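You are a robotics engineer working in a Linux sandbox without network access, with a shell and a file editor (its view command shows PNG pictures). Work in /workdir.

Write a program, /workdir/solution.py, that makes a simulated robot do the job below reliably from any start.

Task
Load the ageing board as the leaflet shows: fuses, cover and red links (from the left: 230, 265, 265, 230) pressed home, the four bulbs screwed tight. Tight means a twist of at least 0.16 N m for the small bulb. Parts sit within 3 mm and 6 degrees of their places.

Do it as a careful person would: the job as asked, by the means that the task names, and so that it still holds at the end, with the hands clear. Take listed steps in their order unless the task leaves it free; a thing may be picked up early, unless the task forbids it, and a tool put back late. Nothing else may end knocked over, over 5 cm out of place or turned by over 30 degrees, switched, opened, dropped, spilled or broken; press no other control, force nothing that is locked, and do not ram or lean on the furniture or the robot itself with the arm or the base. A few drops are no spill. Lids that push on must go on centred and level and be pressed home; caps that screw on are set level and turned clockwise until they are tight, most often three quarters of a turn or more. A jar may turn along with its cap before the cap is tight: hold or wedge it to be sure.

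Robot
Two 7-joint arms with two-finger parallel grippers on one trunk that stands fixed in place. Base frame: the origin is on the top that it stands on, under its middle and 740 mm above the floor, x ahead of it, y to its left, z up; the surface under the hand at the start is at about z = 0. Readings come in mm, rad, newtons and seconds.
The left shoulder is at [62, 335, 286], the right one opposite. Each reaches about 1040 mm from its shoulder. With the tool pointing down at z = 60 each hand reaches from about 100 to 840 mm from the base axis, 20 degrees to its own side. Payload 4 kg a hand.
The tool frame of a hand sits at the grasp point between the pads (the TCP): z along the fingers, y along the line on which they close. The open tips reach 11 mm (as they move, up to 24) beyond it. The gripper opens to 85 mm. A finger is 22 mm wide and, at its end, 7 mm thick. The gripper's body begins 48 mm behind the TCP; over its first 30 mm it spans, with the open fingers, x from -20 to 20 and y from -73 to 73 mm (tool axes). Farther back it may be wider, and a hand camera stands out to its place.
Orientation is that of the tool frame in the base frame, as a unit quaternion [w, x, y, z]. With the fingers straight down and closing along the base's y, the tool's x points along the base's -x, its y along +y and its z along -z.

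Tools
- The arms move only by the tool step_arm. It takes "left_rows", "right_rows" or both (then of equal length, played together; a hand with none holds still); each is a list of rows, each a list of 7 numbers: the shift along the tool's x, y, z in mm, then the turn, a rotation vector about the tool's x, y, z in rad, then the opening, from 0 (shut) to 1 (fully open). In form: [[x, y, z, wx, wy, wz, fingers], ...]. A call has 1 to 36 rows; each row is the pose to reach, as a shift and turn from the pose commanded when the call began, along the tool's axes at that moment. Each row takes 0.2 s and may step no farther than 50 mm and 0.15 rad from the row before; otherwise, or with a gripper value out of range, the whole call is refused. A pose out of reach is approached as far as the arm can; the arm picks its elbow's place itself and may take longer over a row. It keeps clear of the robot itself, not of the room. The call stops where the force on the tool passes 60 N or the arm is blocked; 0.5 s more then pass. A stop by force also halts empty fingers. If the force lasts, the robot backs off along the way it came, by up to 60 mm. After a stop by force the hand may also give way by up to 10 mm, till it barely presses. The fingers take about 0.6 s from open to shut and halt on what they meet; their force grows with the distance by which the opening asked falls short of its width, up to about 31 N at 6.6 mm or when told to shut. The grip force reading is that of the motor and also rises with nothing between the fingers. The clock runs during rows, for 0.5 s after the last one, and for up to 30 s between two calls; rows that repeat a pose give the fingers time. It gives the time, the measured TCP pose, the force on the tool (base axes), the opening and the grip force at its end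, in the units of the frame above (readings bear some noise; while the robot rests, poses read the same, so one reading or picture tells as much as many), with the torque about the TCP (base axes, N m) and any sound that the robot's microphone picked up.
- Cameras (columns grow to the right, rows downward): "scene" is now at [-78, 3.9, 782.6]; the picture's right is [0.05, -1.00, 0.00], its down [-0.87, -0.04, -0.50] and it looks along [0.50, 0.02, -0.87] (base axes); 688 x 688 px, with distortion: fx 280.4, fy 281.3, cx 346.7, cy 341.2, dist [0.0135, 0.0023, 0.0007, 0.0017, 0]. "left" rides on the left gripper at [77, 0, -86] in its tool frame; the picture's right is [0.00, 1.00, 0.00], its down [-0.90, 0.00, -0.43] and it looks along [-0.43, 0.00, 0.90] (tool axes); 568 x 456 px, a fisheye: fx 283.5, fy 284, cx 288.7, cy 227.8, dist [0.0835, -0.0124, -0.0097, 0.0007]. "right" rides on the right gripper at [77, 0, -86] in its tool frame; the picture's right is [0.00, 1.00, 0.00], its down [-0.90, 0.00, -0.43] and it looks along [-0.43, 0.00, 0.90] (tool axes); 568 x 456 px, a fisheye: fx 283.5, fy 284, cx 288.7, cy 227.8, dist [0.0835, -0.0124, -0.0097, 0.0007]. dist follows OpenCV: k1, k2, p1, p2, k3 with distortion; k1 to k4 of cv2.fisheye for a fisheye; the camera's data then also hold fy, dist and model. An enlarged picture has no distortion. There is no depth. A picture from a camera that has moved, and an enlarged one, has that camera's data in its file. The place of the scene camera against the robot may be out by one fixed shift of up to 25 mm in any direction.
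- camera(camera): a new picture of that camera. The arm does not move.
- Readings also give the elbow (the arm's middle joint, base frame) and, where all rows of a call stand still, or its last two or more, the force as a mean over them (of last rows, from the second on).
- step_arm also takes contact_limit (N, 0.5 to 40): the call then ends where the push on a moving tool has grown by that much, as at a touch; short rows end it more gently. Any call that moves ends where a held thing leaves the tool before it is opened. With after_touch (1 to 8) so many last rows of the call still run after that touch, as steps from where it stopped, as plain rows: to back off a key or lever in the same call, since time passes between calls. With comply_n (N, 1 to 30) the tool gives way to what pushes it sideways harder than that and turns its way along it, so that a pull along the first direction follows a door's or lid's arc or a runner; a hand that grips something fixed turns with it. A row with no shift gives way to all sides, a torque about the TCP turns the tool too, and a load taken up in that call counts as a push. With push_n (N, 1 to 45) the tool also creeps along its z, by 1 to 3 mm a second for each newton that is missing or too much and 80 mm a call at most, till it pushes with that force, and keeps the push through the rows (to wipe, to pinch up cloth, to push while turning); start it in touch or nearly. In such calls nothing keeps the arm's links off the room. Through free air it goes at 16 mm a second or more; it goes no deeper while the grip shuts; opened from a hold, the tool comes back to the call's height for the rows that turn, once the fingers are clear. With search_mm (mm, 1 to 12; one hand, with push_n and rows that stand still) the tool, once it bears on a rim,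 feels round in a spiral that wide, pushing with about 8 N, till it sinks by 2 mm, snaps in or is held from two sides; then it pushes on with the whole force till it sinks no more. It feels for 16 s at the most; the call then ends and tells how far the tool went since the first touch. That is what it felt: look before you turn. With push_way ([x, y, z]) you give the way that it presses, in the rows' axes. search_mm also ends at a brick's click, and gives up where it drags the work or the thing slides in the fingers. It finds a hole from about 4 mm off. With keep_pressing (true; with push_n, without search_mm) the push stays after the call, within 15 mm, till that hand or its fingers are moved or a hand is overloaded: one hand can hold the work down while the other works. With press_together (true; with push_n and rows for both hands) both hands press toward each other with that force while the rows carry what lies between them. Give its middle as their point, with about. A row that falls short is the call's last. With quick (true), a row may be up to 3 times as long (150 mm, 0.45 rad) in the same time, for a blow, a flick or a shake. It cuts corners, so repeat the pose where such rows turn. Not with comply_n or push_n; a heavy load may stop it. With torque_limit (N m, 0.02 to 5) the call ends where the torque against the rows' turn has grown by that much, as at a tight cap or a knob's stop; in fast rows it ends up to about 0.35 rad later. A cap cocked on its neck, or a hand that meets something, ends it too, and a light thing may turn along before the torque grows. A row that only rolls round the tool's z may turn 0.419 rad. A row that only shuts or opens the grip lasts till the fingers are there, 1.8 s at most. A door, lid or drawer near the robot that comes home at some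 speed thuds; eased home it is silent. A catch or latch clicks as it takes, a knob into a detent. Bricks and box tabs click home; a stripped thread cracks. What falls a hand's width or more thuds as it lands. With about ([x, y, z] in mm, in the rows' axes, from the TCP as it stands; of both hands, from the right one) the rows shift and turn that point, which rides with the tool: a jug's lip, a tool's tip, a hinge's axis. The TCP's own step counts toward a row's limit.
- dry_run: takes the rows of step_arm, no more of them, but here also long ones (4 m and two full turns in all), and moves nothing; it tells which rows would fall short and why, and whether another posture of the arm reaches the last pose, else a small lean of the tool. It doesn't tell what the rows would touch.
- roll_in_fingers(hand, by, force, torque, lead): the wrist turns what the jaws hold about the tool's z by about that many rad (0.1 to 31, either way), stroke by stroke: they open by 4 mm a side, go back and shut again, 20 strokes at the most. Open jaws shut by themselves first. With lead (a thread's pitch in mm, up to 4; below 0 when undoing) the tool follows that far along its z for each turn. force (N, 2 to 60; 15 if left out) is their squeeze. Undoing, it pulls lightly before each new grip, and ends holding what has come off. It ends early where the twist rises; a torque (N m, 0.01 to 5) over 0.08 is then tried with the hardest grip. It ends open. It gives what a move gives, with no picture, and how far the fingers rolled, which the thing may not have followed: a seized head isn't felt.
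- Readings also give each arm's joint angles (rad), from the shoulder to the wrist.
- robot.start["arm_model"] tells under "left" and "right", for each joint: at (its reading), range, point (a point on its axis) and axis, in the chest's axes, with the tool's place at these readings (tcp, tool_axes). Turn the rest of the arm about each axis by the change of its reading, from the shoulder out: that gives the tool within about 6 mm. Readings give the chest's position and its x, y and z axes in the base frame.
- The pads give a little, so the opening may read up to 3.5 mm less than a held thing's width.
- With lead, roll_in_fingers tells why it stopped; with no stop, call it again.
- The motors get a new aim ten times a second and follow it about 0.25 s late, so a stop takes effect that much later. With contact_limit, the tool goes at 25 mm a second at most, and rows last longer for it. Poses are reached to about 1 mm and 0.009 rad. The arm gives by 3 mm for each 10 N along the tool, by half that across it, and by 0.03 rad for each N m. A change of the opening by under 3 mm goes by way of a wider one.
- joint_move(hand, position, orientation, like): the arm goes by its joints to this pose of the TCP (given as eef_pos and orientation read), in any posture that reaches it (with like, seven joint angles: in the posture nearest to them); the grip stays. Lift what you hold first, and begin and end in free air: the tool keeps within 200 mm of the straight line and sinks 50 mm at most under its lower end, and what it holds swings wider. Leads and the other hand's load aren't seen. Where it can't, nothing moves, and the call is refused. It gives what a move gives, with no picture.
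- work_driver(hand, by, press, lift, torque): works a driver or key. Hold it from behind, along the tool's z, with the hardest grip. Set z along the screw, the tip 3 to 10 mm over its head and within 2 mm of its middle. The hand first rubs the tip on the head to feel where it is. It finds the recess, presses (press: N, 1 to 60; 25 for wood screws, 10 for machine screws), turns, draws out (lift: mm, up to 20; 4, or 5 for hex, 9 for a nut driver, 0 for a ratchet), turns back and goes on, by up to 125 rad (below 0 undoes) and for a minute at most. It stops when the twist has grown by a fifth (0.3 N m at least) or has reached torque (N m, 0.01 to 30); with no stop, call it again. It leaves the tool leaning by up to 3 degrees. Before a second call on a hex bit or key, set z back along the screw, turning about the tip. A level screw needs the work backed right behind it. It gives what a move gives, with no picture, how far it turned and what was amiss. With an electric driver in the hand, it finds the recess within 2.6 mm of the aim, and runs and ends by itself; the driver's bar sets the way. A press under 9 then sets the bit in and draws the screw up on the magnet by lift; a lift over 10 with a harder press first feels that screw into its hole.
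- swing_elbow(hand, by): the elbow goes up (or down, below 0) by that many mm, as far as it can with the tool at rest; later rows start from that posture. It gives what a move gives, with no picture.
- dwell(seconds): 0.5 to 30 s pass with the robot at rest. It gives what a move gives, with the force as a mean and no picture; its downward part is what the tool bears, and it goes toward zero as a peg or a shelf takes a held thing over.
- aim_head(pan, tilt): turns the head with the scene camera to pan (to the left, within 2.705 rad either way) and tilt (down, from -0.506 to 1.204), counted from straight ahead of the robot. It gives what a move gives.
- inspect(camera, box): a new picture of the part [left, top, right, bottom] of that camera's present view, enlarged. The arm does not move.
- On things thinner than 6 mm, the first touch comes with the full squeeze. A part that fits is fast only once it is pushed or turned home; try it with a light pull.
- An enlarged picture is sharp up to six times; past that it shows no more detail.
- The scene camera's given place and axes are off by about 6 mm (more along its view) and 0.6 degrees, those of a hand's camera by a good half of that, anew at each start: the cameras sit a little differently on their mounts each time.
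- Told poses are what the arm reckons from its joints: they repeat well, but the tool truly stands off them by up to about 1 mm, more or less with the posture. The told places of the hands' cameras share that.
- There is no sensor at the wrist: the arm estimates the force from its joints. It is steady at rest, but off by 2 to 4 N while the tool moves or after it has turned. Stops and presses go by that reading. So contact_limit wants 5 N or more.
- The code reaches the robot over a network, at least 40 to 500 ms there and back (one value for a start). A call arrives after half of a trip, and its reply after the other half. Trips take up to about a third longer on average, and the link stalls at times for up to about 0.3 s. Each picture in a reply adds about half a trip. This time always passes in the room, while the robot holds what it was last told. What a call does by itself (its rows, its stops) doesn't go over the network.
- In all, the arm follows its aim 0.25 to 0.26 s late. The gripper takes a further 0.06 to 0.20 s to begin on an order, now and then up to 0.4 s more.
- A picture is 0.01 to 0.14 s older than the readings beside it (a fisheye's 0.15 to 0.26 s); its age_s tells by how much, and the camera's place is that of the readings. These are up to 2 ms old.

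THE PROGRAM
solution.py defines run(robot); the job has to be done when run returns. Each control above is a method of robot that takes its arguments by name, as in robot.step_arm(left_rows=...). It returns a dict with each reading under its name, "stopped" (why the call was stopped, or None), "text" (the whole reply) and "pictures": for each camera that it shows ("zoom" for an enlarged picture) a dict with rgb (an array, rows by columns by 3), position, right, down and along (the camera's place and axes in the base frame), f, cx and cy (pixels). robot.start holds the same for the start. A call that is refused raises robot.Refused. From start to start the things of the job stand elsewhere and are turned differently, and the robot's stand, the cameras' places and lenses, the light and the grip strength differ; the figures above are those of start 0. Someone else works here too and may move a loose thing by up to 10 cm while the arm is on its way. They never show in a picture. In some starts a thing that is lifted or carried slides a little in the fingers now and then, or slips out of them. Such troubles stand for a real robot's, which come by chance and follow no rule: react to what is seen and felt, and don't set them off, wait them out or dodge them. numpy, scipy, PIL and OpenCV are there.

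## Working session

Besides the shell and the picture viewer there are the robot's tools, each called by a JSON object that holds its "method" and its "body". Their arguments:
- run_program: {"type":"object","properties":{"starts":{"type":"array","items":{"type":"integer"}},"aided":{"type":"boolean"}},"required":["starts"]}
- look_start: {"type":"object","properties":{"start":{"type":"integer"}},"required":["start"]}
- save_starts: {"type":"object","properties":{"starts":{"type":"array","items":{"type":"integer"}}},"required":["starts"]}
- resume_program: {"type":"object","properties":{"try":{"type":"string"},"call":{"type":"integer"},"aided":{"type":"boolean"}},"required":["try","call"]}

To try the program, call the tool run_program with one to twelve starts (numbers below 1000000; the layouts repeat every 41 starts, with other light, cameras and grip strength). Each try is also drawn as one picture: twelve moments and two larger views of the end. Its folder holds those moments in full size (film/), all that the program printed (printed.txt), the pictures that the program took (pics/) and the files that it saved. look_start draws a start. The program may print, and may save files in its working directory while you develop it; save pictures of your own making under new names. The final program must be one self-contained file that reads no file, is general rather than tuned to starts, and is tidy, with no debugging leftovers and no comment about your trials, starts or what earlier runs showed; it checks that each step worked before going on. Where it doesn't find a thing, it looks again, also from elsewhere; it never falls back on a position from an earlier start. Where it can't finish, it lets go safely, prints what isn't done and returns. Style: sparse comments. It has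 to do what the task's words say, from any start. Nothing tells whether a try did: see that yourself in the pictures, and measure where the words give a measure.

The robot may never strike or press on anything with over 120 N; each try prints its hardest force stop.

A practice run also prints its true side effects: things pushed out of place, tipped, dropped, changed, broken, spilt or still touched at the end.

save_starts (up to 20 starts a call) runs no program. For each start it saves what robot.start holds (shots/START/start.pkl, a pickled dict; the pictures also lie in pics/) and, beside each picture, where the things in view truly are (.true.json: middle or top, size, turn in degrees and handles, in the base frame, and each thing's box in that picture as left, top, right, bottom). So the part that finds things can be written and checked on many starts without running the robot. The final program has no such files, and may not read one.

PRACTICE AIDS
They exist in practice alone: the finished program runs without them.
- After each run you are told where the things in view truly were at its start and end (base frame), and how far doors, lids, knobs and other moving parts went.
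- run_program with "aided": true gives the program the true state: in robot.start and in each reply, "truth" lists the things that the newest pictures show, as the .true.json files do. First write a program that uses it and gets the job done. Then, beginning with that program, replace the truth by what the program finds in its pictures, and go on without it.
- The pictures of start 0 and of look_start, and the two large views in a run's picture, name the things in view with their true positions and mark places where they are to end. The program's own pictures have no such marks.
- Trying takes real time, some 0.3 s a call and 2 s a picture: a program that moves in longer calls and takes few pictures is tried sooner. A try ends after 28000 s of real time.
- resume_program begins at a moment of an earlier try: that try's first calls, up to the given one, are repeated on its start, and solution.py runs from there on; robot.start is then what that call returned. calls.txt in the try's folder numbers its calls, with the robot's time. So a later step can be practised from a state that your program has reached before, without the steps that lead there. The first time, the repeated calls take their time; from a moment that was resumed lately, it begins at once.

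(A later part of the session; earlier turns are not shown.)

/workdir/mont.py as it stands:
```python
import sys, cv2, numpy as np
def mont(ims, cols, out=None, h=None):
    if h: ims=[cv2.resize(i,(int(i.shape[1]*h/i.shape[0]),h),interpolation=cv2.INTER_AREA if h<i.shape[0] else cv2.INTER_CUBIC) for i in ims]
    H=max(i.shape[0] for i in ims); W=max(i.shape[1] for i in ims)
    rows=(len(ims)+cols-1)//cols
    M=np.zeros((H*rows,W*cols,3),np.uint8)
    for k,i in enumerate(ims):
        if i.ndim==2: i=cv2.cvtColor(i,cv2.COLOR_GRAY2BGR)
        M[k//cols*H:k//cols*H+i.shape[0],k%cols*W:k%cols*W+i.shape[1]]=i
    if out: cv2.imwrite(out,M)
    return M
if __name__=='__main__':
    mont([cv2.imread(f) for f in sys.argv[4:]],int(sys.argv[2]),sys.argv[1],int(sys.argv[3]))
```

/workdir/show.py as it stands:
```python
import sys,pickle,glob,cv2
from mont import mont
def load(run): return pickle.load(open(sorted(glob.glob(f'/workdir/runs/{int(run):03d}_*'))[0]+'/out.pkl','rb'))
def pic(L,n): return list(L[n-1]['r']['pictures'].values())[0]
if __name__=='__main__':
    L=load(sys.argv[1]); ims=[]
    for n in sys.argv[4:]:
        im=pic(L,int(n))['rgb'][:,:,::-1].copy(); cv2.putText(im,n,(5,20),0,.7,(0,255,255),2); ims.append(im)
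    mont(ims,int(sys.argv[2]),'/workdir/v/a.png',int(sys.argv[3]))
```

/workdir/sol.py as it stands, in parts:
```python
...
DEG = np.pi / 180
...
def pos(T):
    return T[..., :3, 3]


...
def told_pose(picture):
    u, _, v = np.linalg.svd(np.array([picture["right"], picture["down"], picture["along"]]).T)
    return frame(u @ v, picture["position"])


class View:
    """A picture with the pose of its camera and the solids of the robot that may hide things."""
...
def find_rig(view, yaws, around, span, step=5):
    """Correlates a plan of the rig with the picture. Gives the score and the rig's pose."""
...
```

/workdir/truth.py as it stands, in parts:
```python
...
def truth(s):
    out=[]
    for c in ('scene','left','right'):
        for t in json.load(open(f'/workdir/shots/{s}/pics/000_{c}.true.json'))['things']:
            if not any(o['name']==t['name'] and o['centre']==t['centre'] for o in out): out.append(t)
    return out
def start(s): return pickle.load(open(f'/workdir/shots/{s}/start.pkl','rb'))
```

View /workdir/v/a.png

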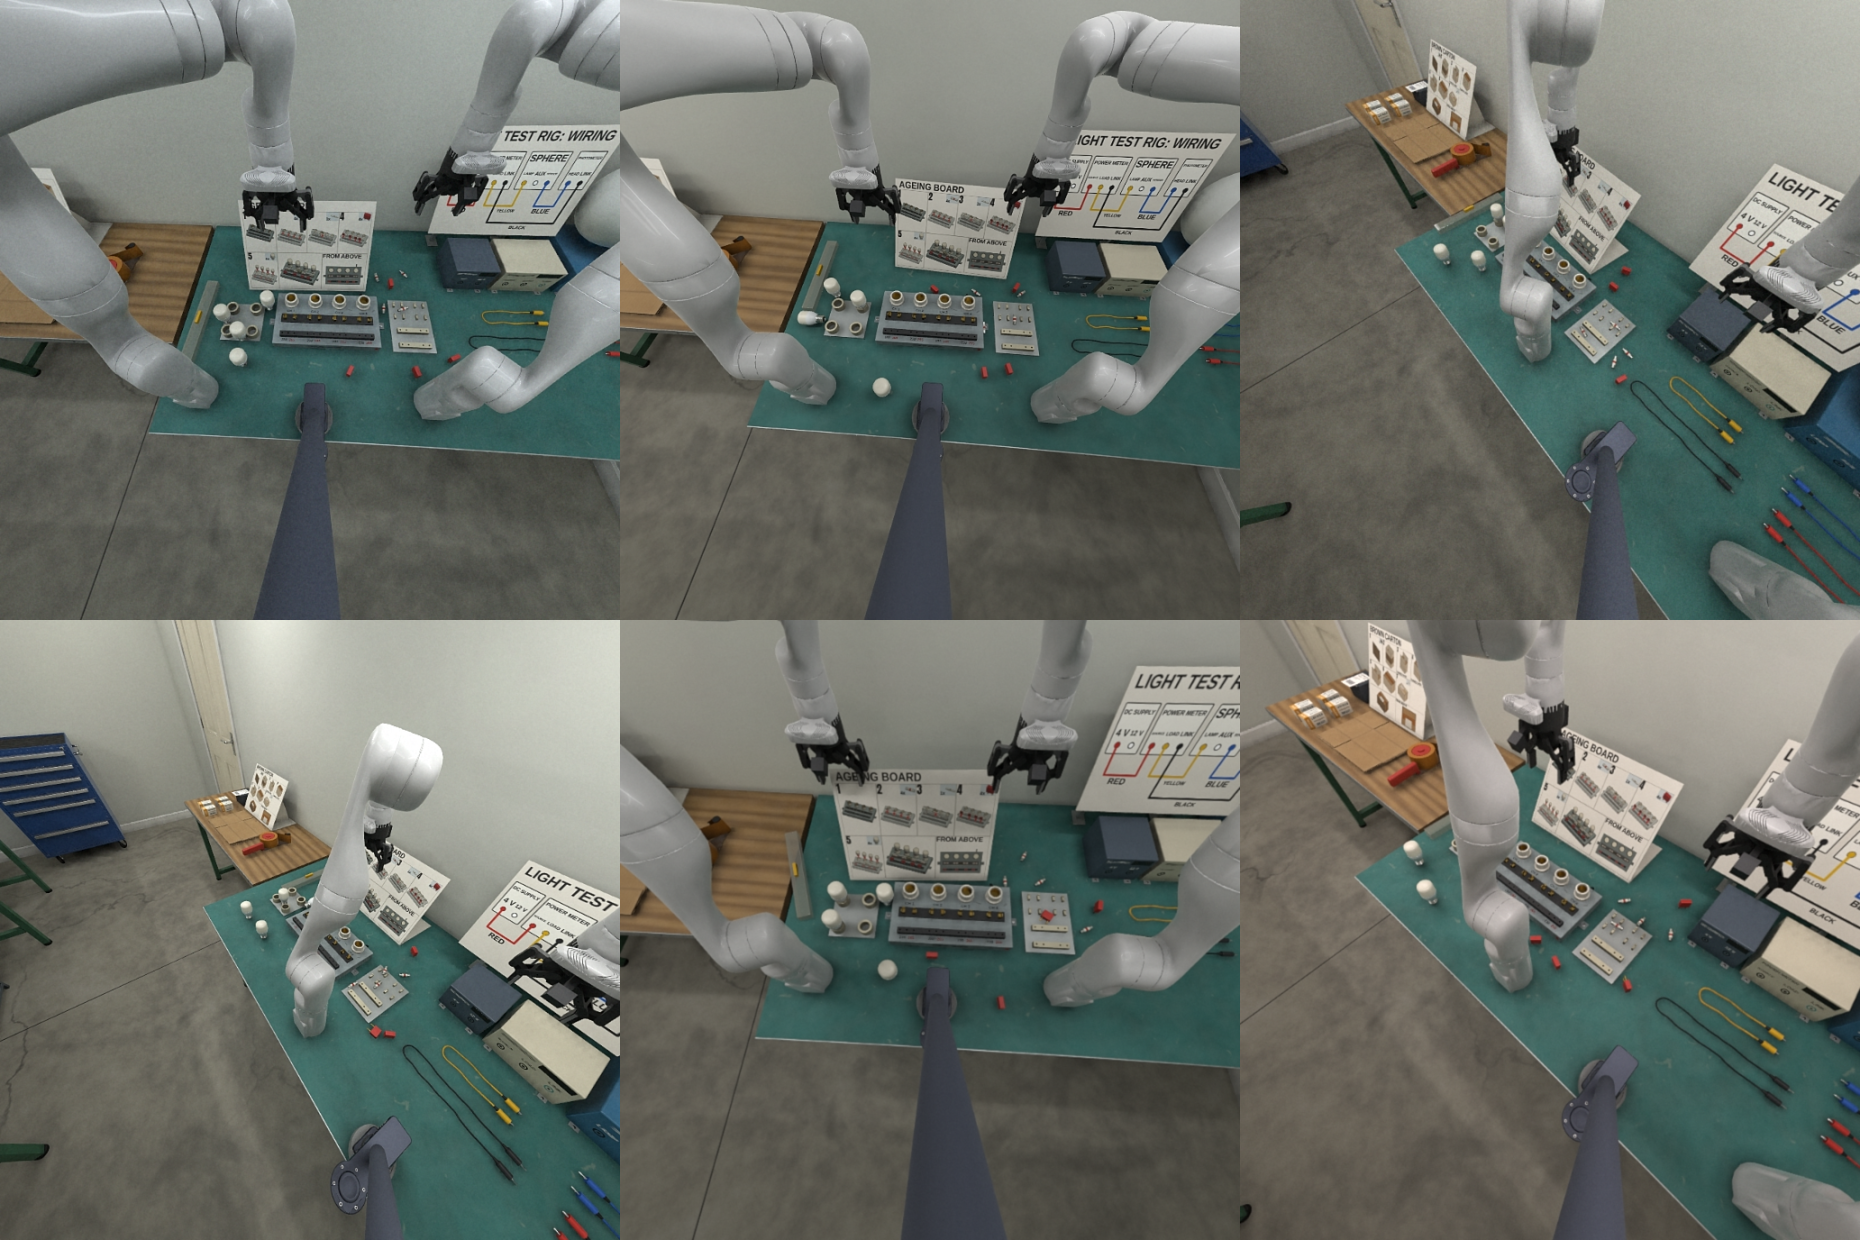

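```bash
cd /workdir && cat > dev/t2.py <<'E'
import sys,time,pickle; sys.path[:0]=['/workdir']
from sol import *; from truth import *
R={}
for s in range(41):
    p=start(s)['pictures']['scene']; v=View(p,told_pose(p))
    sc,rig=find_rig(v,np.arange(-2,3,1)*DEG,(300,200),850); R[s]=pos(rig)
    T=truth(s); f=lambda n:[t for t in T if n in t['name']]
    lf=f('leaflet')
    print(s,pos(rig)[:2].round().astype(int).tolist(),round(sc,2),'L',[int(t['centre'][2]) for t in f('link')],'B',[(t['tilt']) for t in f('bulb')],'C',[(int(t['centre'][0]-pos(rig)[0]),int(t['centre'][1]-pos(rig)[1]),int(t['yaw']),t['tilt']) for t in f('cover')],'F',len(f('cartridge')),'leaf',[(int(t['centre'][0]-pos(rig)[0]),int(t['centre'][1]-pos(rig)[1]),int(t['yaw']+90)) for t in lf])
pickle.dump(R,open('v/rigs.pkl','wb'))
E
python3 dev/t2.py
```

```text
0 [306, -25] 0.74 L [19, 19, 19, 19] B [0, 0, 0, 0] C [(-19, 418, -3, 0)] F 4 leaf [(214, 70, 1)]
1 [305, 80] 0.71 L [19, 19, 19, 19] B [0, 0, 0, 0] C [(-23, 416, 176, 0)] F 4 leaf [(227, 63, 6)]
2 [295, 45] 0.84 L [19, 19, 19, 19] B [90, 0, 0, 0] C [(166, 393, -1, 0)] F 4 leaf [(310, -86, -4)]
3 [302, -30] 0.67 L [19, 19, 7, 19] B [0, 0, 0, 87] C [(111, 384, 0, 0)] F 4 leaf [(305, 6, -4)]
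4 [314, 24] 0.77 L [19, 19, 19, 19] B [0, 0, 0, 0] C [(22, 448, 28, 0)] F 4 leaf [(284, 89, 4)]
5 [281, -45] 0.73 L [19, 19, 19, 19] B [0, 0, 0, 0] C [(83, 446, 174, 0)] F 4 leaf [(275, 96, 12)]
6 [241, 507] 0.49 L [19, 19, 19, 19] B [0, 0, 0, 0] C [(-19, 457, -1, 0)] F 4 leaf [(252, 107, -5)]
7 [236, 222] 0.66 L [19, 19, 19, 19] B [0, 0, 77, 0] C [(0, 380, 0, 0)] F 4 leaf [(295, -109, 0)]
8 [312, -31] 0.76 L [19, 19, 19, 19] B [0, 0, 0, 0] C [(229, 371, 109, 0)] F 4 leaf [(303, -17, -2)]
9 [295, -80] 0.82 L [19, 19, 19, 19] B [0, 0, 0, 0] C [(36, 478, -139, 0)] F 4 leaf [(288, 0, 0)]
10 [305, 65] 0.72 L [19, 19, 19, 19] B [0, 0, 0, 0] C [(-45, 426, -165, 0)] F 4 leaf [(261, 3, -1)]
11 [300, 50] 0.69 L [19, 19, 19, 19] B [0, 0, 0, 76] C [(-61, 412, -5, 0)] F 4 leaf [(267, -33, -8)]
12 [251, -68] 0.69 L [19, 19, 25, 7] B [0, 0, 0, 77] C [(87, 397, 3, 0)] F 4 leaf [(292, -46, 6)]
13 [248, 2] 0.85 L [19, 19, 19, 19] B [0, 0, 0, 0] C [(217, 380, 96, 0)] F 4 leaf [(307, -27, 3)]
14 [303, 565] 0.46 L [19, 7, 19, 19] B [0, 0, 0, 90] C [(156, 368, -1, 0)] F 4 leaf [(321, 24, -1)]
15 [304, 170] 0.73 L [19, 19, 19, 19] B [0, 0, 0, 79] C [(69, 406, 175, 0)] F 4 leaf [(312, 23, -1)]
16 [294, 170] 0.8 L [19, 19, 16, 19] B [77, 77, 0, 0] C [(-53, 425, 175, 0)] F 4 leaf [(316, -6, 0)]
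17 [301, 75] 0.72 L [19, 19, 19, 19] B [0, 0, 0, 73] C [(-20, 404, 2, 0)] F 4 leaf [(249, 60, 8)]
18 [260, -94] 0.65 L [19, 19, 19, 19] B [0, 0, 0, 0] C [(71, 447, -161, 0)] F 4 leaf [(299, 44, -3)]
19 [295, 65] 0.84 L [9, 19, 19, 19] B [0, 0, 0, 0] C [(130, 463, -78, 0)] F 4 leaf [(253, 5, -1)]
20 [231, -24] 0.62 L [13, 19, 19, 19] B [0, 0, 0, 0] C [(133, 464, 20, 0)] F 4 leaf [(231, 100, 3)]
21 [246, -58] 0.69 L [19, 25, 19, 19] B [0, 0, 0, 0] C [(68, 447, -174, 0)] F 4 leaf [(256, 87, -5)]
22 [322, -31] 0.72 L [19, 19, 7, 19] B [0, 0, 0, 0] C [(77, 452, -167, 0)] F 4 leaf [(259, 22, -13)]
23 [284, 20] 0.82 L [19, 19, 19, 19] B [0, 0, 0, 0] C [(87, 413, -178, 0)] F 4 leaf [(287, 67, 4)]
24 [246, 232] 0.72 L [19, 19, 19, 15] B [0, 0, 90, 0] C [(119, 415, -7, 0)] F 4 leaf [(280, -120, 1)]
25 [292, -30] 0.73 L [19, 19, 18, 7] B [0, 0, 0, 77] C [(93, 426, 6, 0)] F 4 leaf [(279, -120, -2)]
26 [240, -88] 0.69 L [19, 19, 19, 12] B [0, 0, 0, 77] C [(48, 413, 0, 0)] F 4 leaf [(276, 59, -9)]
27 [291, -65] 0.73 L [19, 19, 19, 19] B [0, 0, 0, 0] C [(85, 394, 8, 0)] F 4 leaf [(316, -16, -4)]
28 [303, 65] 0.8 L [19, 26, 19, 19] B [0, 0, 90, 0] C [(194, 449, -1, 0)] F 4 leaf [(297, -85, -8)]
29 [307, -20] 0.84 L [19, 15, 19, 19] B [0, 0, 0, 0] C [(-27, 403, -6, 0)] F 4 leaf [(304, -17, 5)]
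30 [287, -20] 0.72 L [19, 19, 19, 19] B [0, 0, 0, 77] C [(1, 447, -150, 0)] F 4 leaf [(287, 73, 1)]
31 [311, -15] 0.72 L [19, 19, 19, 11] B [0, 0, 0, 27] C [(105, 405, -3, 0)] F 4 leaf [(284, -40, -2)]
32 [291, -25] 0.69 L [10, 19, 19, 19] B [0, 0, 0, 0] C [(190, 405, -177, 0)] F 4 leaf [(311, 37, -4)]
33 [314, 465] 0.53 L [19, 19, 19, 19] B [0, 0, 0, 80] C [(16, 427, -2, 0)] F 4 leaf []
34 [255, -69] 0.76 L [19, 19, 25, 19] B [0, 0, 0, 56] C [(56, 414, 4, 0)] F 4 leaf [(305, -87, 1)]
35 [310, 350] 0.67 L [19, 19, 19, 19] B [0, 0, 0, 77] C [(-54, 424, -172, 0)] F 4 leaf [(293, 41, -1)]
36 [295, 480] 0.66 L [19, 19, 19, 15] B [0, 0, 0, 0] C [(69, 421, -3, 0)] F 4 leaf [(305, 9, 0)]
37 [306, 360] 0.63 L [19, 19, 19, 19] B [0, 77, 0, 0] C [(-108, 424, -7, 0)] F 4 leaf [(318, 26, -1)]
38 [301, 385] 0.67 L [19, 19, 19, 19] B [0, 0, 77, 90] C [(115, 414, -5, 0)] F 4 leaf [(298, -108, 8)]
39 [294, 160] 0.77 L [19, 19, 19, 19] B [0, 0, 0, 0] C [(3, 456, 176, 0)] F 4 leaf [(321, 36, 2)]
40 [307, -25] 0.74 L [19, 19, 19, 19] B [0, 0, 0, 0] C [(40, 411, -178, 0)] F 4 leaf [(296, 73, 5)]
```

```bash
cd /workdir && python3 -c "
from show import *
for r in (5,6,7,8):
    L=load(r); print(r,[(i+1,l['name'][0],list(l['args'].values())[0]) for i,l in enumerate(L) if l['name'] in('camera','inspect')])
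L=load(7)
print(L[5]['r']['text'])
"; ls runs/007_start2 runs/007_start2/film
```

```text
5 [(3, 'i', 'right'), (5, 'i', 'right'), (7, 'i', 'right'), (9, 'i', 'right'), (11, 'i', 'right'), (13, 'i', 'right'), (15, 'i', 'right'), (17, 'i', 'right'), (19, 'i', 'right'), (21, 'i', 'right'), (23, 'i', 'right'), (25, 'i', 'right'), (27, 'i', 'right'), (29, 'i', 'right'), (31, 'i', 'right'), (33, 'i', 'right'), (35, 'i', 'right'), (38, 'i', 'left'), (40, 'i', 'left'), (42, 'i', 'left'), (44, 'i', 'left'), (46, 'i', 'left'), (48, 'i', 'left'), (50, 'i', 'left'), (52, 'i', 'left'), (54, 'i', 'left'), (56, 'i', 'left'), (58, 'i', 'left'), (60, 'i', 'left')]
6 [(3, 'i', 'left'), (5, 'i', 'left'), (7, 'i', 'left'), (9, 'i', 'left'), (11, 'i', 'left'), (13, 'i', 'left'), (15, 'i', 'left'), (17, 'i', 'left'), (19, 'i', 'left'), (21, 'i', 'left'), (23, 'i', 'left'), (25, 'i', 'left'), (27, 'i', 'left'), (29, 'i', 'left'), (31, 'i', 'left'), (33, 'i', 'left'), (36, 'i', 'right'), (38, 'i', 'right'), (40, 'i', 'right'), (42, 'i', 'right'), (44, 'i', 'right'), (46, 'i', 'right')]
7 [(5, 'c', 'right'), (11, 'i', 'right'), (13, 'i', 'right'), (16, 'i', 'right'), (25, 'c', 'right'), (31, 'i', 'right'), (34, 'i', 'right'), (37, 'i', 'right'), (46, 'c', 'right'), (52, 'i', 'right'), (64, 'c', 'left'), (70, 'c', 'left'), (71, 'c', 'right'), (82, 'c', 'left'), (87, 'c', 'left'), (88, 'i', 'right')]
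8 [(4, 'i', 'right'), (6, 'i', 'right'), (8, 'i', 'right'), (10, 'i', 'right'), (13, 'c', 'right'), (15, 'c', 'right'), (17, 'c', 'right'), (19, 'c', 'scene')]
time_s: 15.8
left_eef_pos: [300.7, 649.5, 299.9]
left_orientation: [0.001, 0.985, 0.171, 0.001]
left_contact_force: [0.2, 0.9, -1.3]
left_torque: [0.03, -0.09, 0.19]
left_finger_gap: 85.3
left_grip_force: 0.0
left_joint angles: [-0.663, 0.234, 0.34, 1.623, -0.082, 1.297, 0.674]
left_elbow: [135.0, 396.0, 695.1]
right_eef_pos: [427.3, -132.0, 24.6]
right_orientation: [0.001, 0.898, 0.439, 0.0]
right_contact_force: [-0.1, -1.2, 1.9]
right_torque: [0.17, 0.1, -0.06]
right_finger_gap: 16.8
right_grip_force: 0.0
right_joint angles: [0.216, 0.738, -0.405, 1.946, 0.525, 0.56, -0.07]
right_elbow: [335.9, -275.9, 598.8]
right joints allow a turn about the tool's z of: [4.538, -3.665]
chest position: [0.0, -0.1, 285.8]
chest axes: [[1.0, 0.0, 0.0], [0.0, 1.0, 0.0], [0.0, 0.0, 1.0]]
head pan, tilt: [0.073, 1.059]
runs/007_start2:
calls.txt
film
film.png
out.pkl
pics
printed.txt
solution.py

runs/007_start2/film:
00_0s.png
01_12s.png
02_28s.png
03_40s.png
04_50s.png
05_68s.png
06_78s.png
07_104s.png
08_120s.png
09_134s.png
10_162s.png
11_254s.png
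```

```bash
cd /workdir && python3 show.py 7 4 400 5 11 13 16 25 31 34 37 46 52 64 70 71 82 87 88
```

```text
(no output)
```

View /workdir/v/a.png

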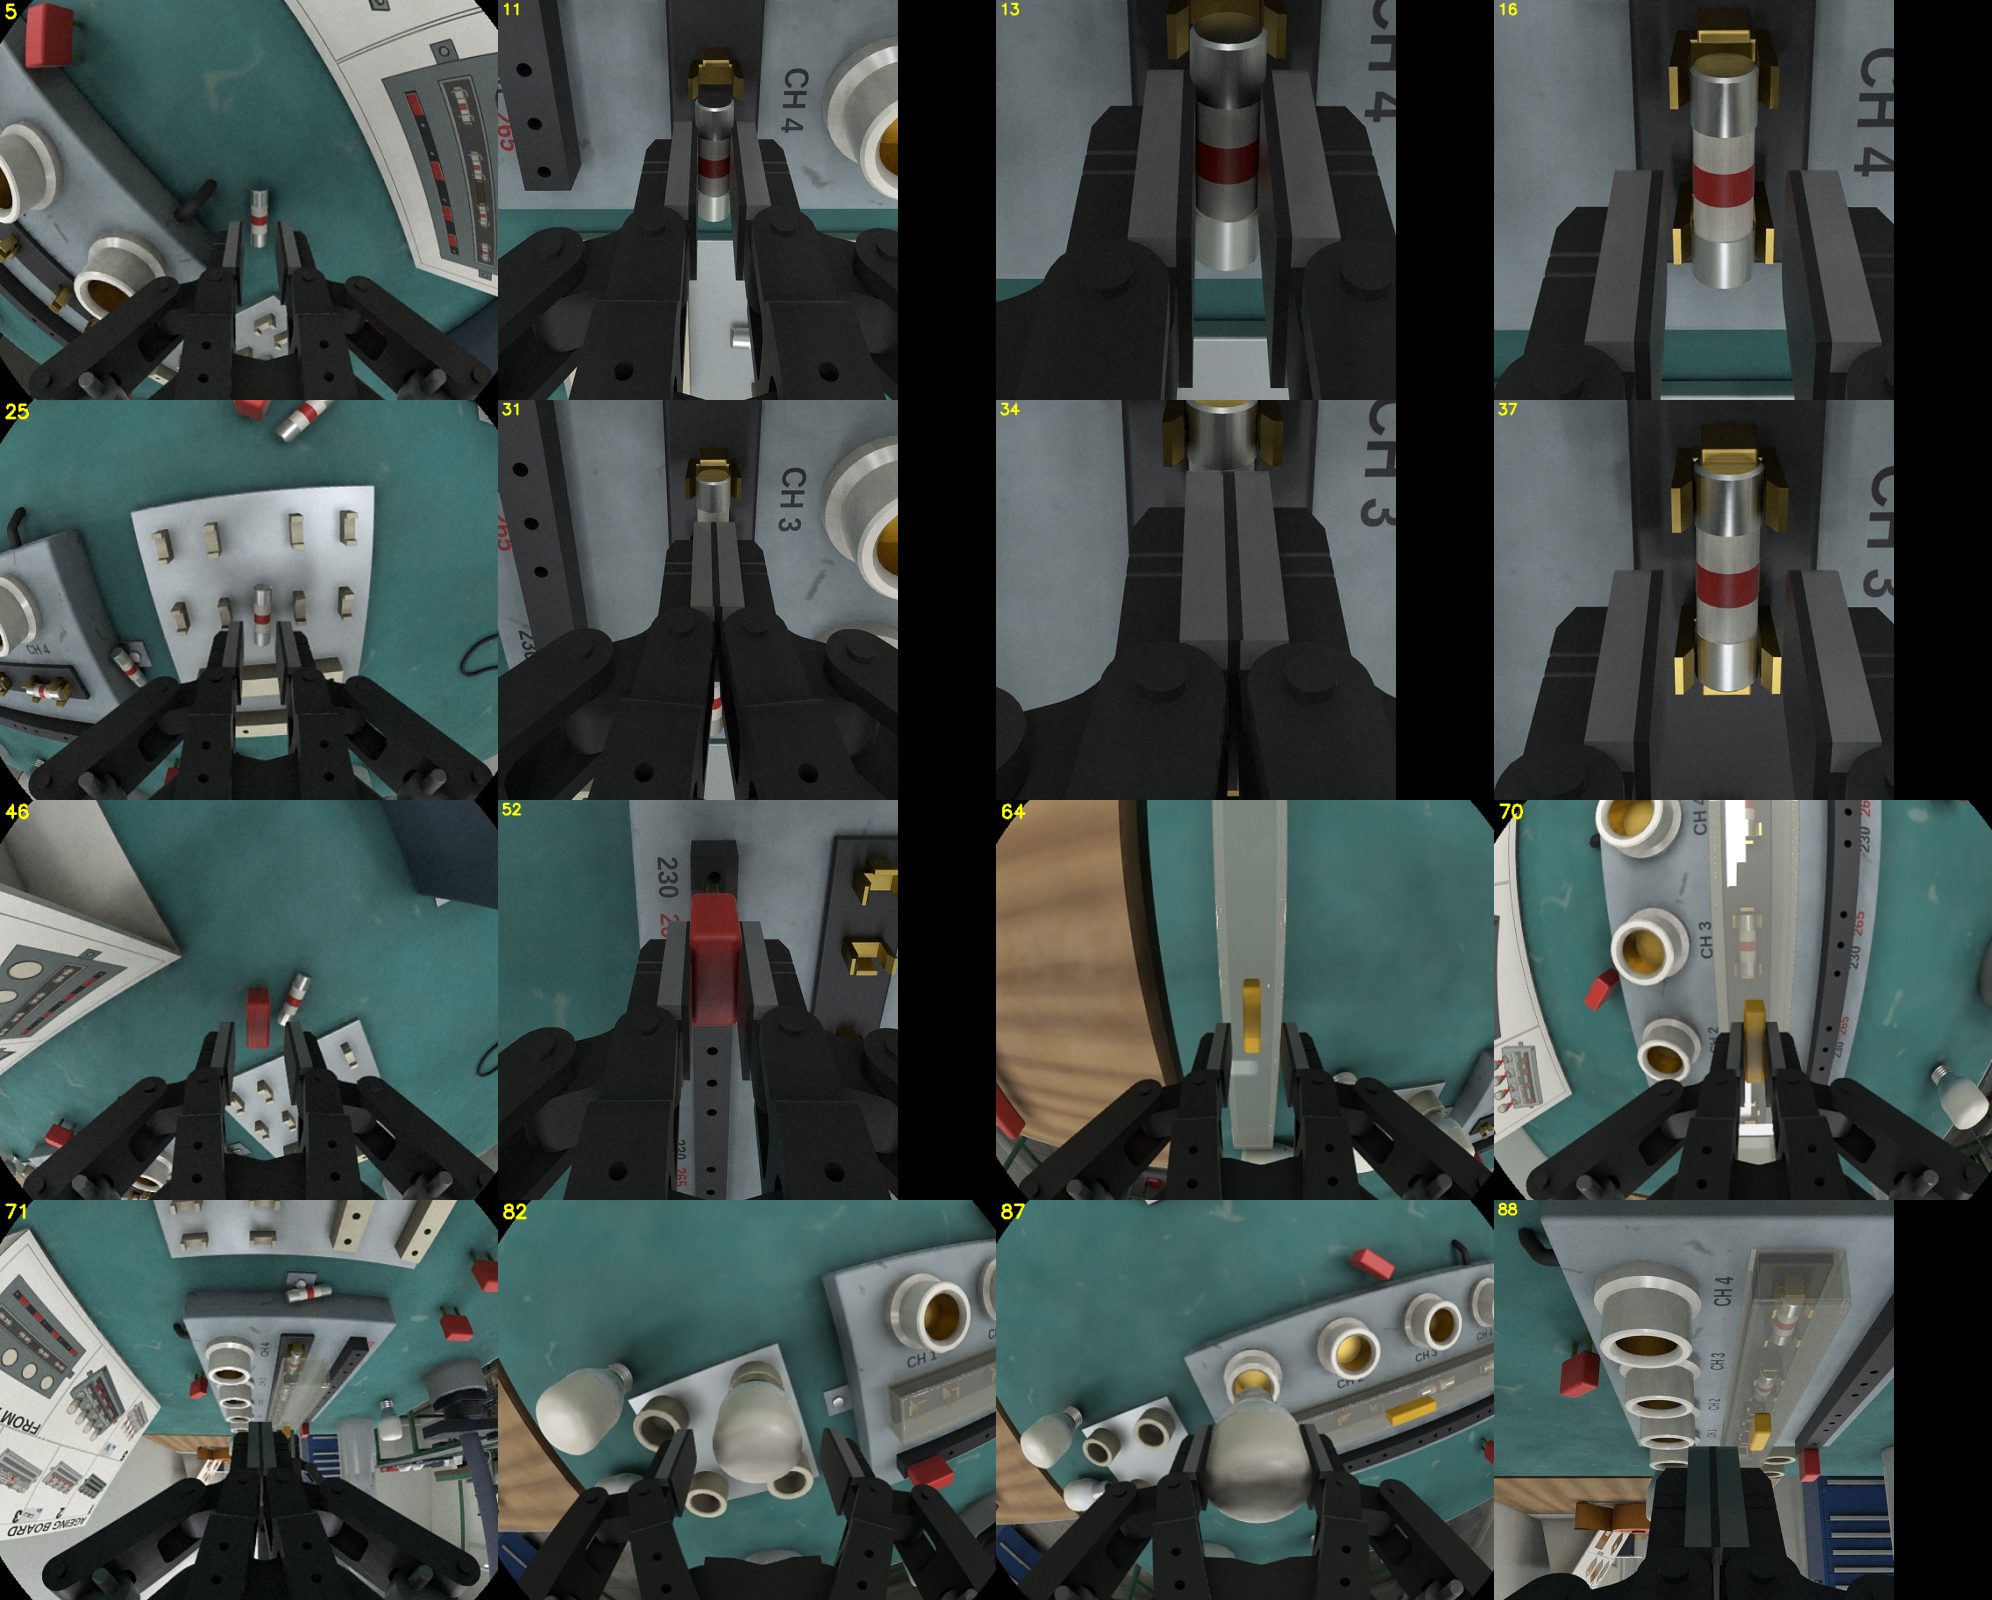

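```bash
cd /workdir && python3 -c "
from show import *
import numpy as np
L=load(7)
for i,l in enumerate(L):
    a={k:v for k,v in l['args'].items() if 'rows' not in k}
    if l['name'] in('camera','inspect'): continue
    h='left' if 'left_rows' in l['args'] or a.get('hand')=='left' else 'right'
    r=l['r']
    if a: print(i+1,h[0],a,len(l['args'].get(h+'_rows',[])),r['time_s'],r[h+'_eef_pos'],np.round(l['cmd'][h][0][2],1),r[h+'_contact_force'][2],r[h+'_finger_gap'],(r['stopped'] or '')[:60],r.get('heard'))
print([ (i+1,np.round(np.array(l['r']['right_eef_pos'])-l['cmd']['right'][0],1).tolist()) for i,l in enumerate(L[:32]) if 'right_rows' in l['args']])
print(L[10]['r'].keys(), {k:v for k,v in pic(L,11).items() if k!='rgb'}, L[10]['args'])
" | cut -c1-1200
```

```text
6 r {'contact_limit': 8} 1 15.8 [427.3, -132.0, 24.6] 25.4 1.9 16.8  None
12 r {'contact_limit': 6} 10 25.2 [294.8, -99.9, 75.7] 65.4 1.8 9.9 stopped in row 7 (right hand): the force on the tool changed None
18 r {'contact_limit': 6} 13 32.4 [295.3, -99.6, 78.5] 65.4 0.0 0.0 stopped in row 9 (right hand): the force on the tool changed None
19 r {'push_n': 10} 6 34.3 [295.4, -99.8, 75.4] 78.5 8.1 0.0  snap
20 r {'push_n': 20} 6 36.3 [295.7, -99.7, 73.7] 75.4 21.0 0.0  None
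21 r {'push_n': 30} 6 38.4 [295.7, -99.6, 73.7] 73.7 28.7 0.0  None
26 r {'contact_limit': 8} 1 47.1 [324.4, -258.1, 36.1] 31.4 0.8 16.8 stopped in row 1 (right hand): the force on the tool changed None
32 r {'contact_limit': 6} 11 56.5 [294.7, -20.4, 84.4] 65.4 0.6 0.0 stopped in row 1 (right hand): the held thing left the tool; None
33 r {'push_n': 20} 7 58.7 [295.4, -19.7, 74.2] 84.4 19.3 0.0  snap
39 r {'contact_limit': 6} 9 65.8 [294.8, -20.4, 74.7] 65.4 1.7 0.0 stopped in row 7 (right hand): the force on the tool changed None
40 r {'push_n': 10} 6 67.8 [294.9, -20.4, 74.4] 74.7 10.9 0.0  None
41 r {'push_n': 20} 6 69.8 [295.0, -20.6, 74.0] 74.4 20.6 0.0  None
42 r {'push_n': 30} 6 71.8 [295.1, -20.5, 73.8] 74.0 30.0 0.0  None
47 r {'contact_limit': 8} 1 80.7 [443.4, -270.8, 45.3] 44.0 0.7 26.0  None
53 r {'contact_limit': 6} 14 92.4 [236.9, 149.0, 85.8] 73.0 -2.0 12.7 stopped in row 9 (right hand): the force on the tool changed None
54 r {'push_n': 20, 'search_mm': 3} 6 104.0 [237.1, 148.7, 78.3] 85.8 2.1 12.7 stopped in row 6 (right hand): it sank and bears again, or i snap
58 r {'contact_limit': 6} 20 110.9 [236.7, 149.1, 95.0] 76.0 2.2 0.0 stopped in row 13 (right hand): the force on the tool change None
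59 r {'push_n': 35} 6 112.9 [236.9, 149.7, 94.4] 95.0 35.3 0.0  None
65 l {'contact_limit': 8} 1 125.9 [461.4, 436.9, 51.9] 52.0 0.4 25.6  None
72 l {'contact_limit': 6} 17 138.0 [291.9, 19.3, 89.3] 79.0 1.9 9.9 stopped in row 14 (left hand): the force on the tool changed None
73 l {'push_n': 20, 'search_mm': 3} 6 144.1 [295.2, 19.8, 84.2] 89.3 0.8 9.9 stopped in row 6 (left hand): it sank and bears again, or is snap
77 l {'contact_limit': 6} 15 150.6 [295.0, 19.2, 96.0] 82.0 1.3 0.0 stopped in row 10 (left hand): the force on the tool changed None
78 l {'push_n': 35} 6 152.7 [295.0, 19.1, 95.9] 96.0 33.8 0.0  None
83 l {'contact_limit': 8} 1 160.3 [331.3, 259.3, 73.1] 72.0 0.1 64.0  None
89 l {'contact_limit': 6} 17 169.9 [356.6, 140.1, 114.2] 97.0 0.5 44.0 stopped in row 13 (left hand): the force on the tool changed None
90 l {'hand': 'left', 'by': 25, 'force': 20, 'torque': 0.25, 'lead': 3.6} 0 241.9 [357.2, 139.7, 105.5] 114.2 -0.5 65.7 the twist at the wrist rose to the torque asked for None
91 l {'hand': 'left', 'by': 25, 'force': 20, 'torque': 0.25, 'lead': 3.6} 0 254.0 [357.2, 139.8, 105.5] 114.2 -0.4 66.4 the twist at the wrist rose to the torque asked for None
[(2, [-95.6, 23.1, 10.0]), (3, [26.5, 68.5, -170.4]), (4, [-0.5, 0.0, -0.4]), (6, [0.3, 0.0, -0.8]), (7, [0.3, -0.2, -0.5]), (8, [-0.8, -0.5, -0.1]), (9, [-132.8, 31.3, 0.1]), (10, [-0.7, 0.2, -0.4]), (12, [-0.1, 0.3, 10.3]), (14, [0.0, 0.0, 0.0]), (15, [0.1, 0.1, 0.0]), (17, [-0.1, -0.1, -0.3]), (18, [0.4, 0.6, 13.1]), (19, [0.1, -0.2, -3.1]), (20, [0.3, 0.1, -1.7]), (21, [0.0, 0.1, 0.0]), (22, [-0.6, -1.5, -11.0]), (23, [30.1, -157.0, 9.7]), (24, [-0.8, 0.9, -1.0]), (26, [-0.6, 0.9, 4.7]), (27, [0.5, 0.0, 0.4]), (28, [-0.7, 0.6, 0.1]), (29, [-30.2, 238.9, -0.1]), (30, [-0.1, -0.2, -0.6]), (32, [-0.2, -0.2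, 19.0])]
dict_keys(['stopped', 'text', '2.23 times; it has an f, cx and cy of its own', 'truth', 'pictures']) {'position': array([293.2, -23.2, 170.5]), 'right': array([ 1.0e+00, -3.7e-03,  1.0e-04]), 'down': array([-0.0034, -0.9016,  0.4325]), 'along': array([-0.0015, -0.4325, -0.9016]), 'f': 632.5, 'cx': 288.6, 'cy': 117.4, 'age_s': 0.231} {'camera': 'right', 'box': [177, 180, 397, 400]}
```

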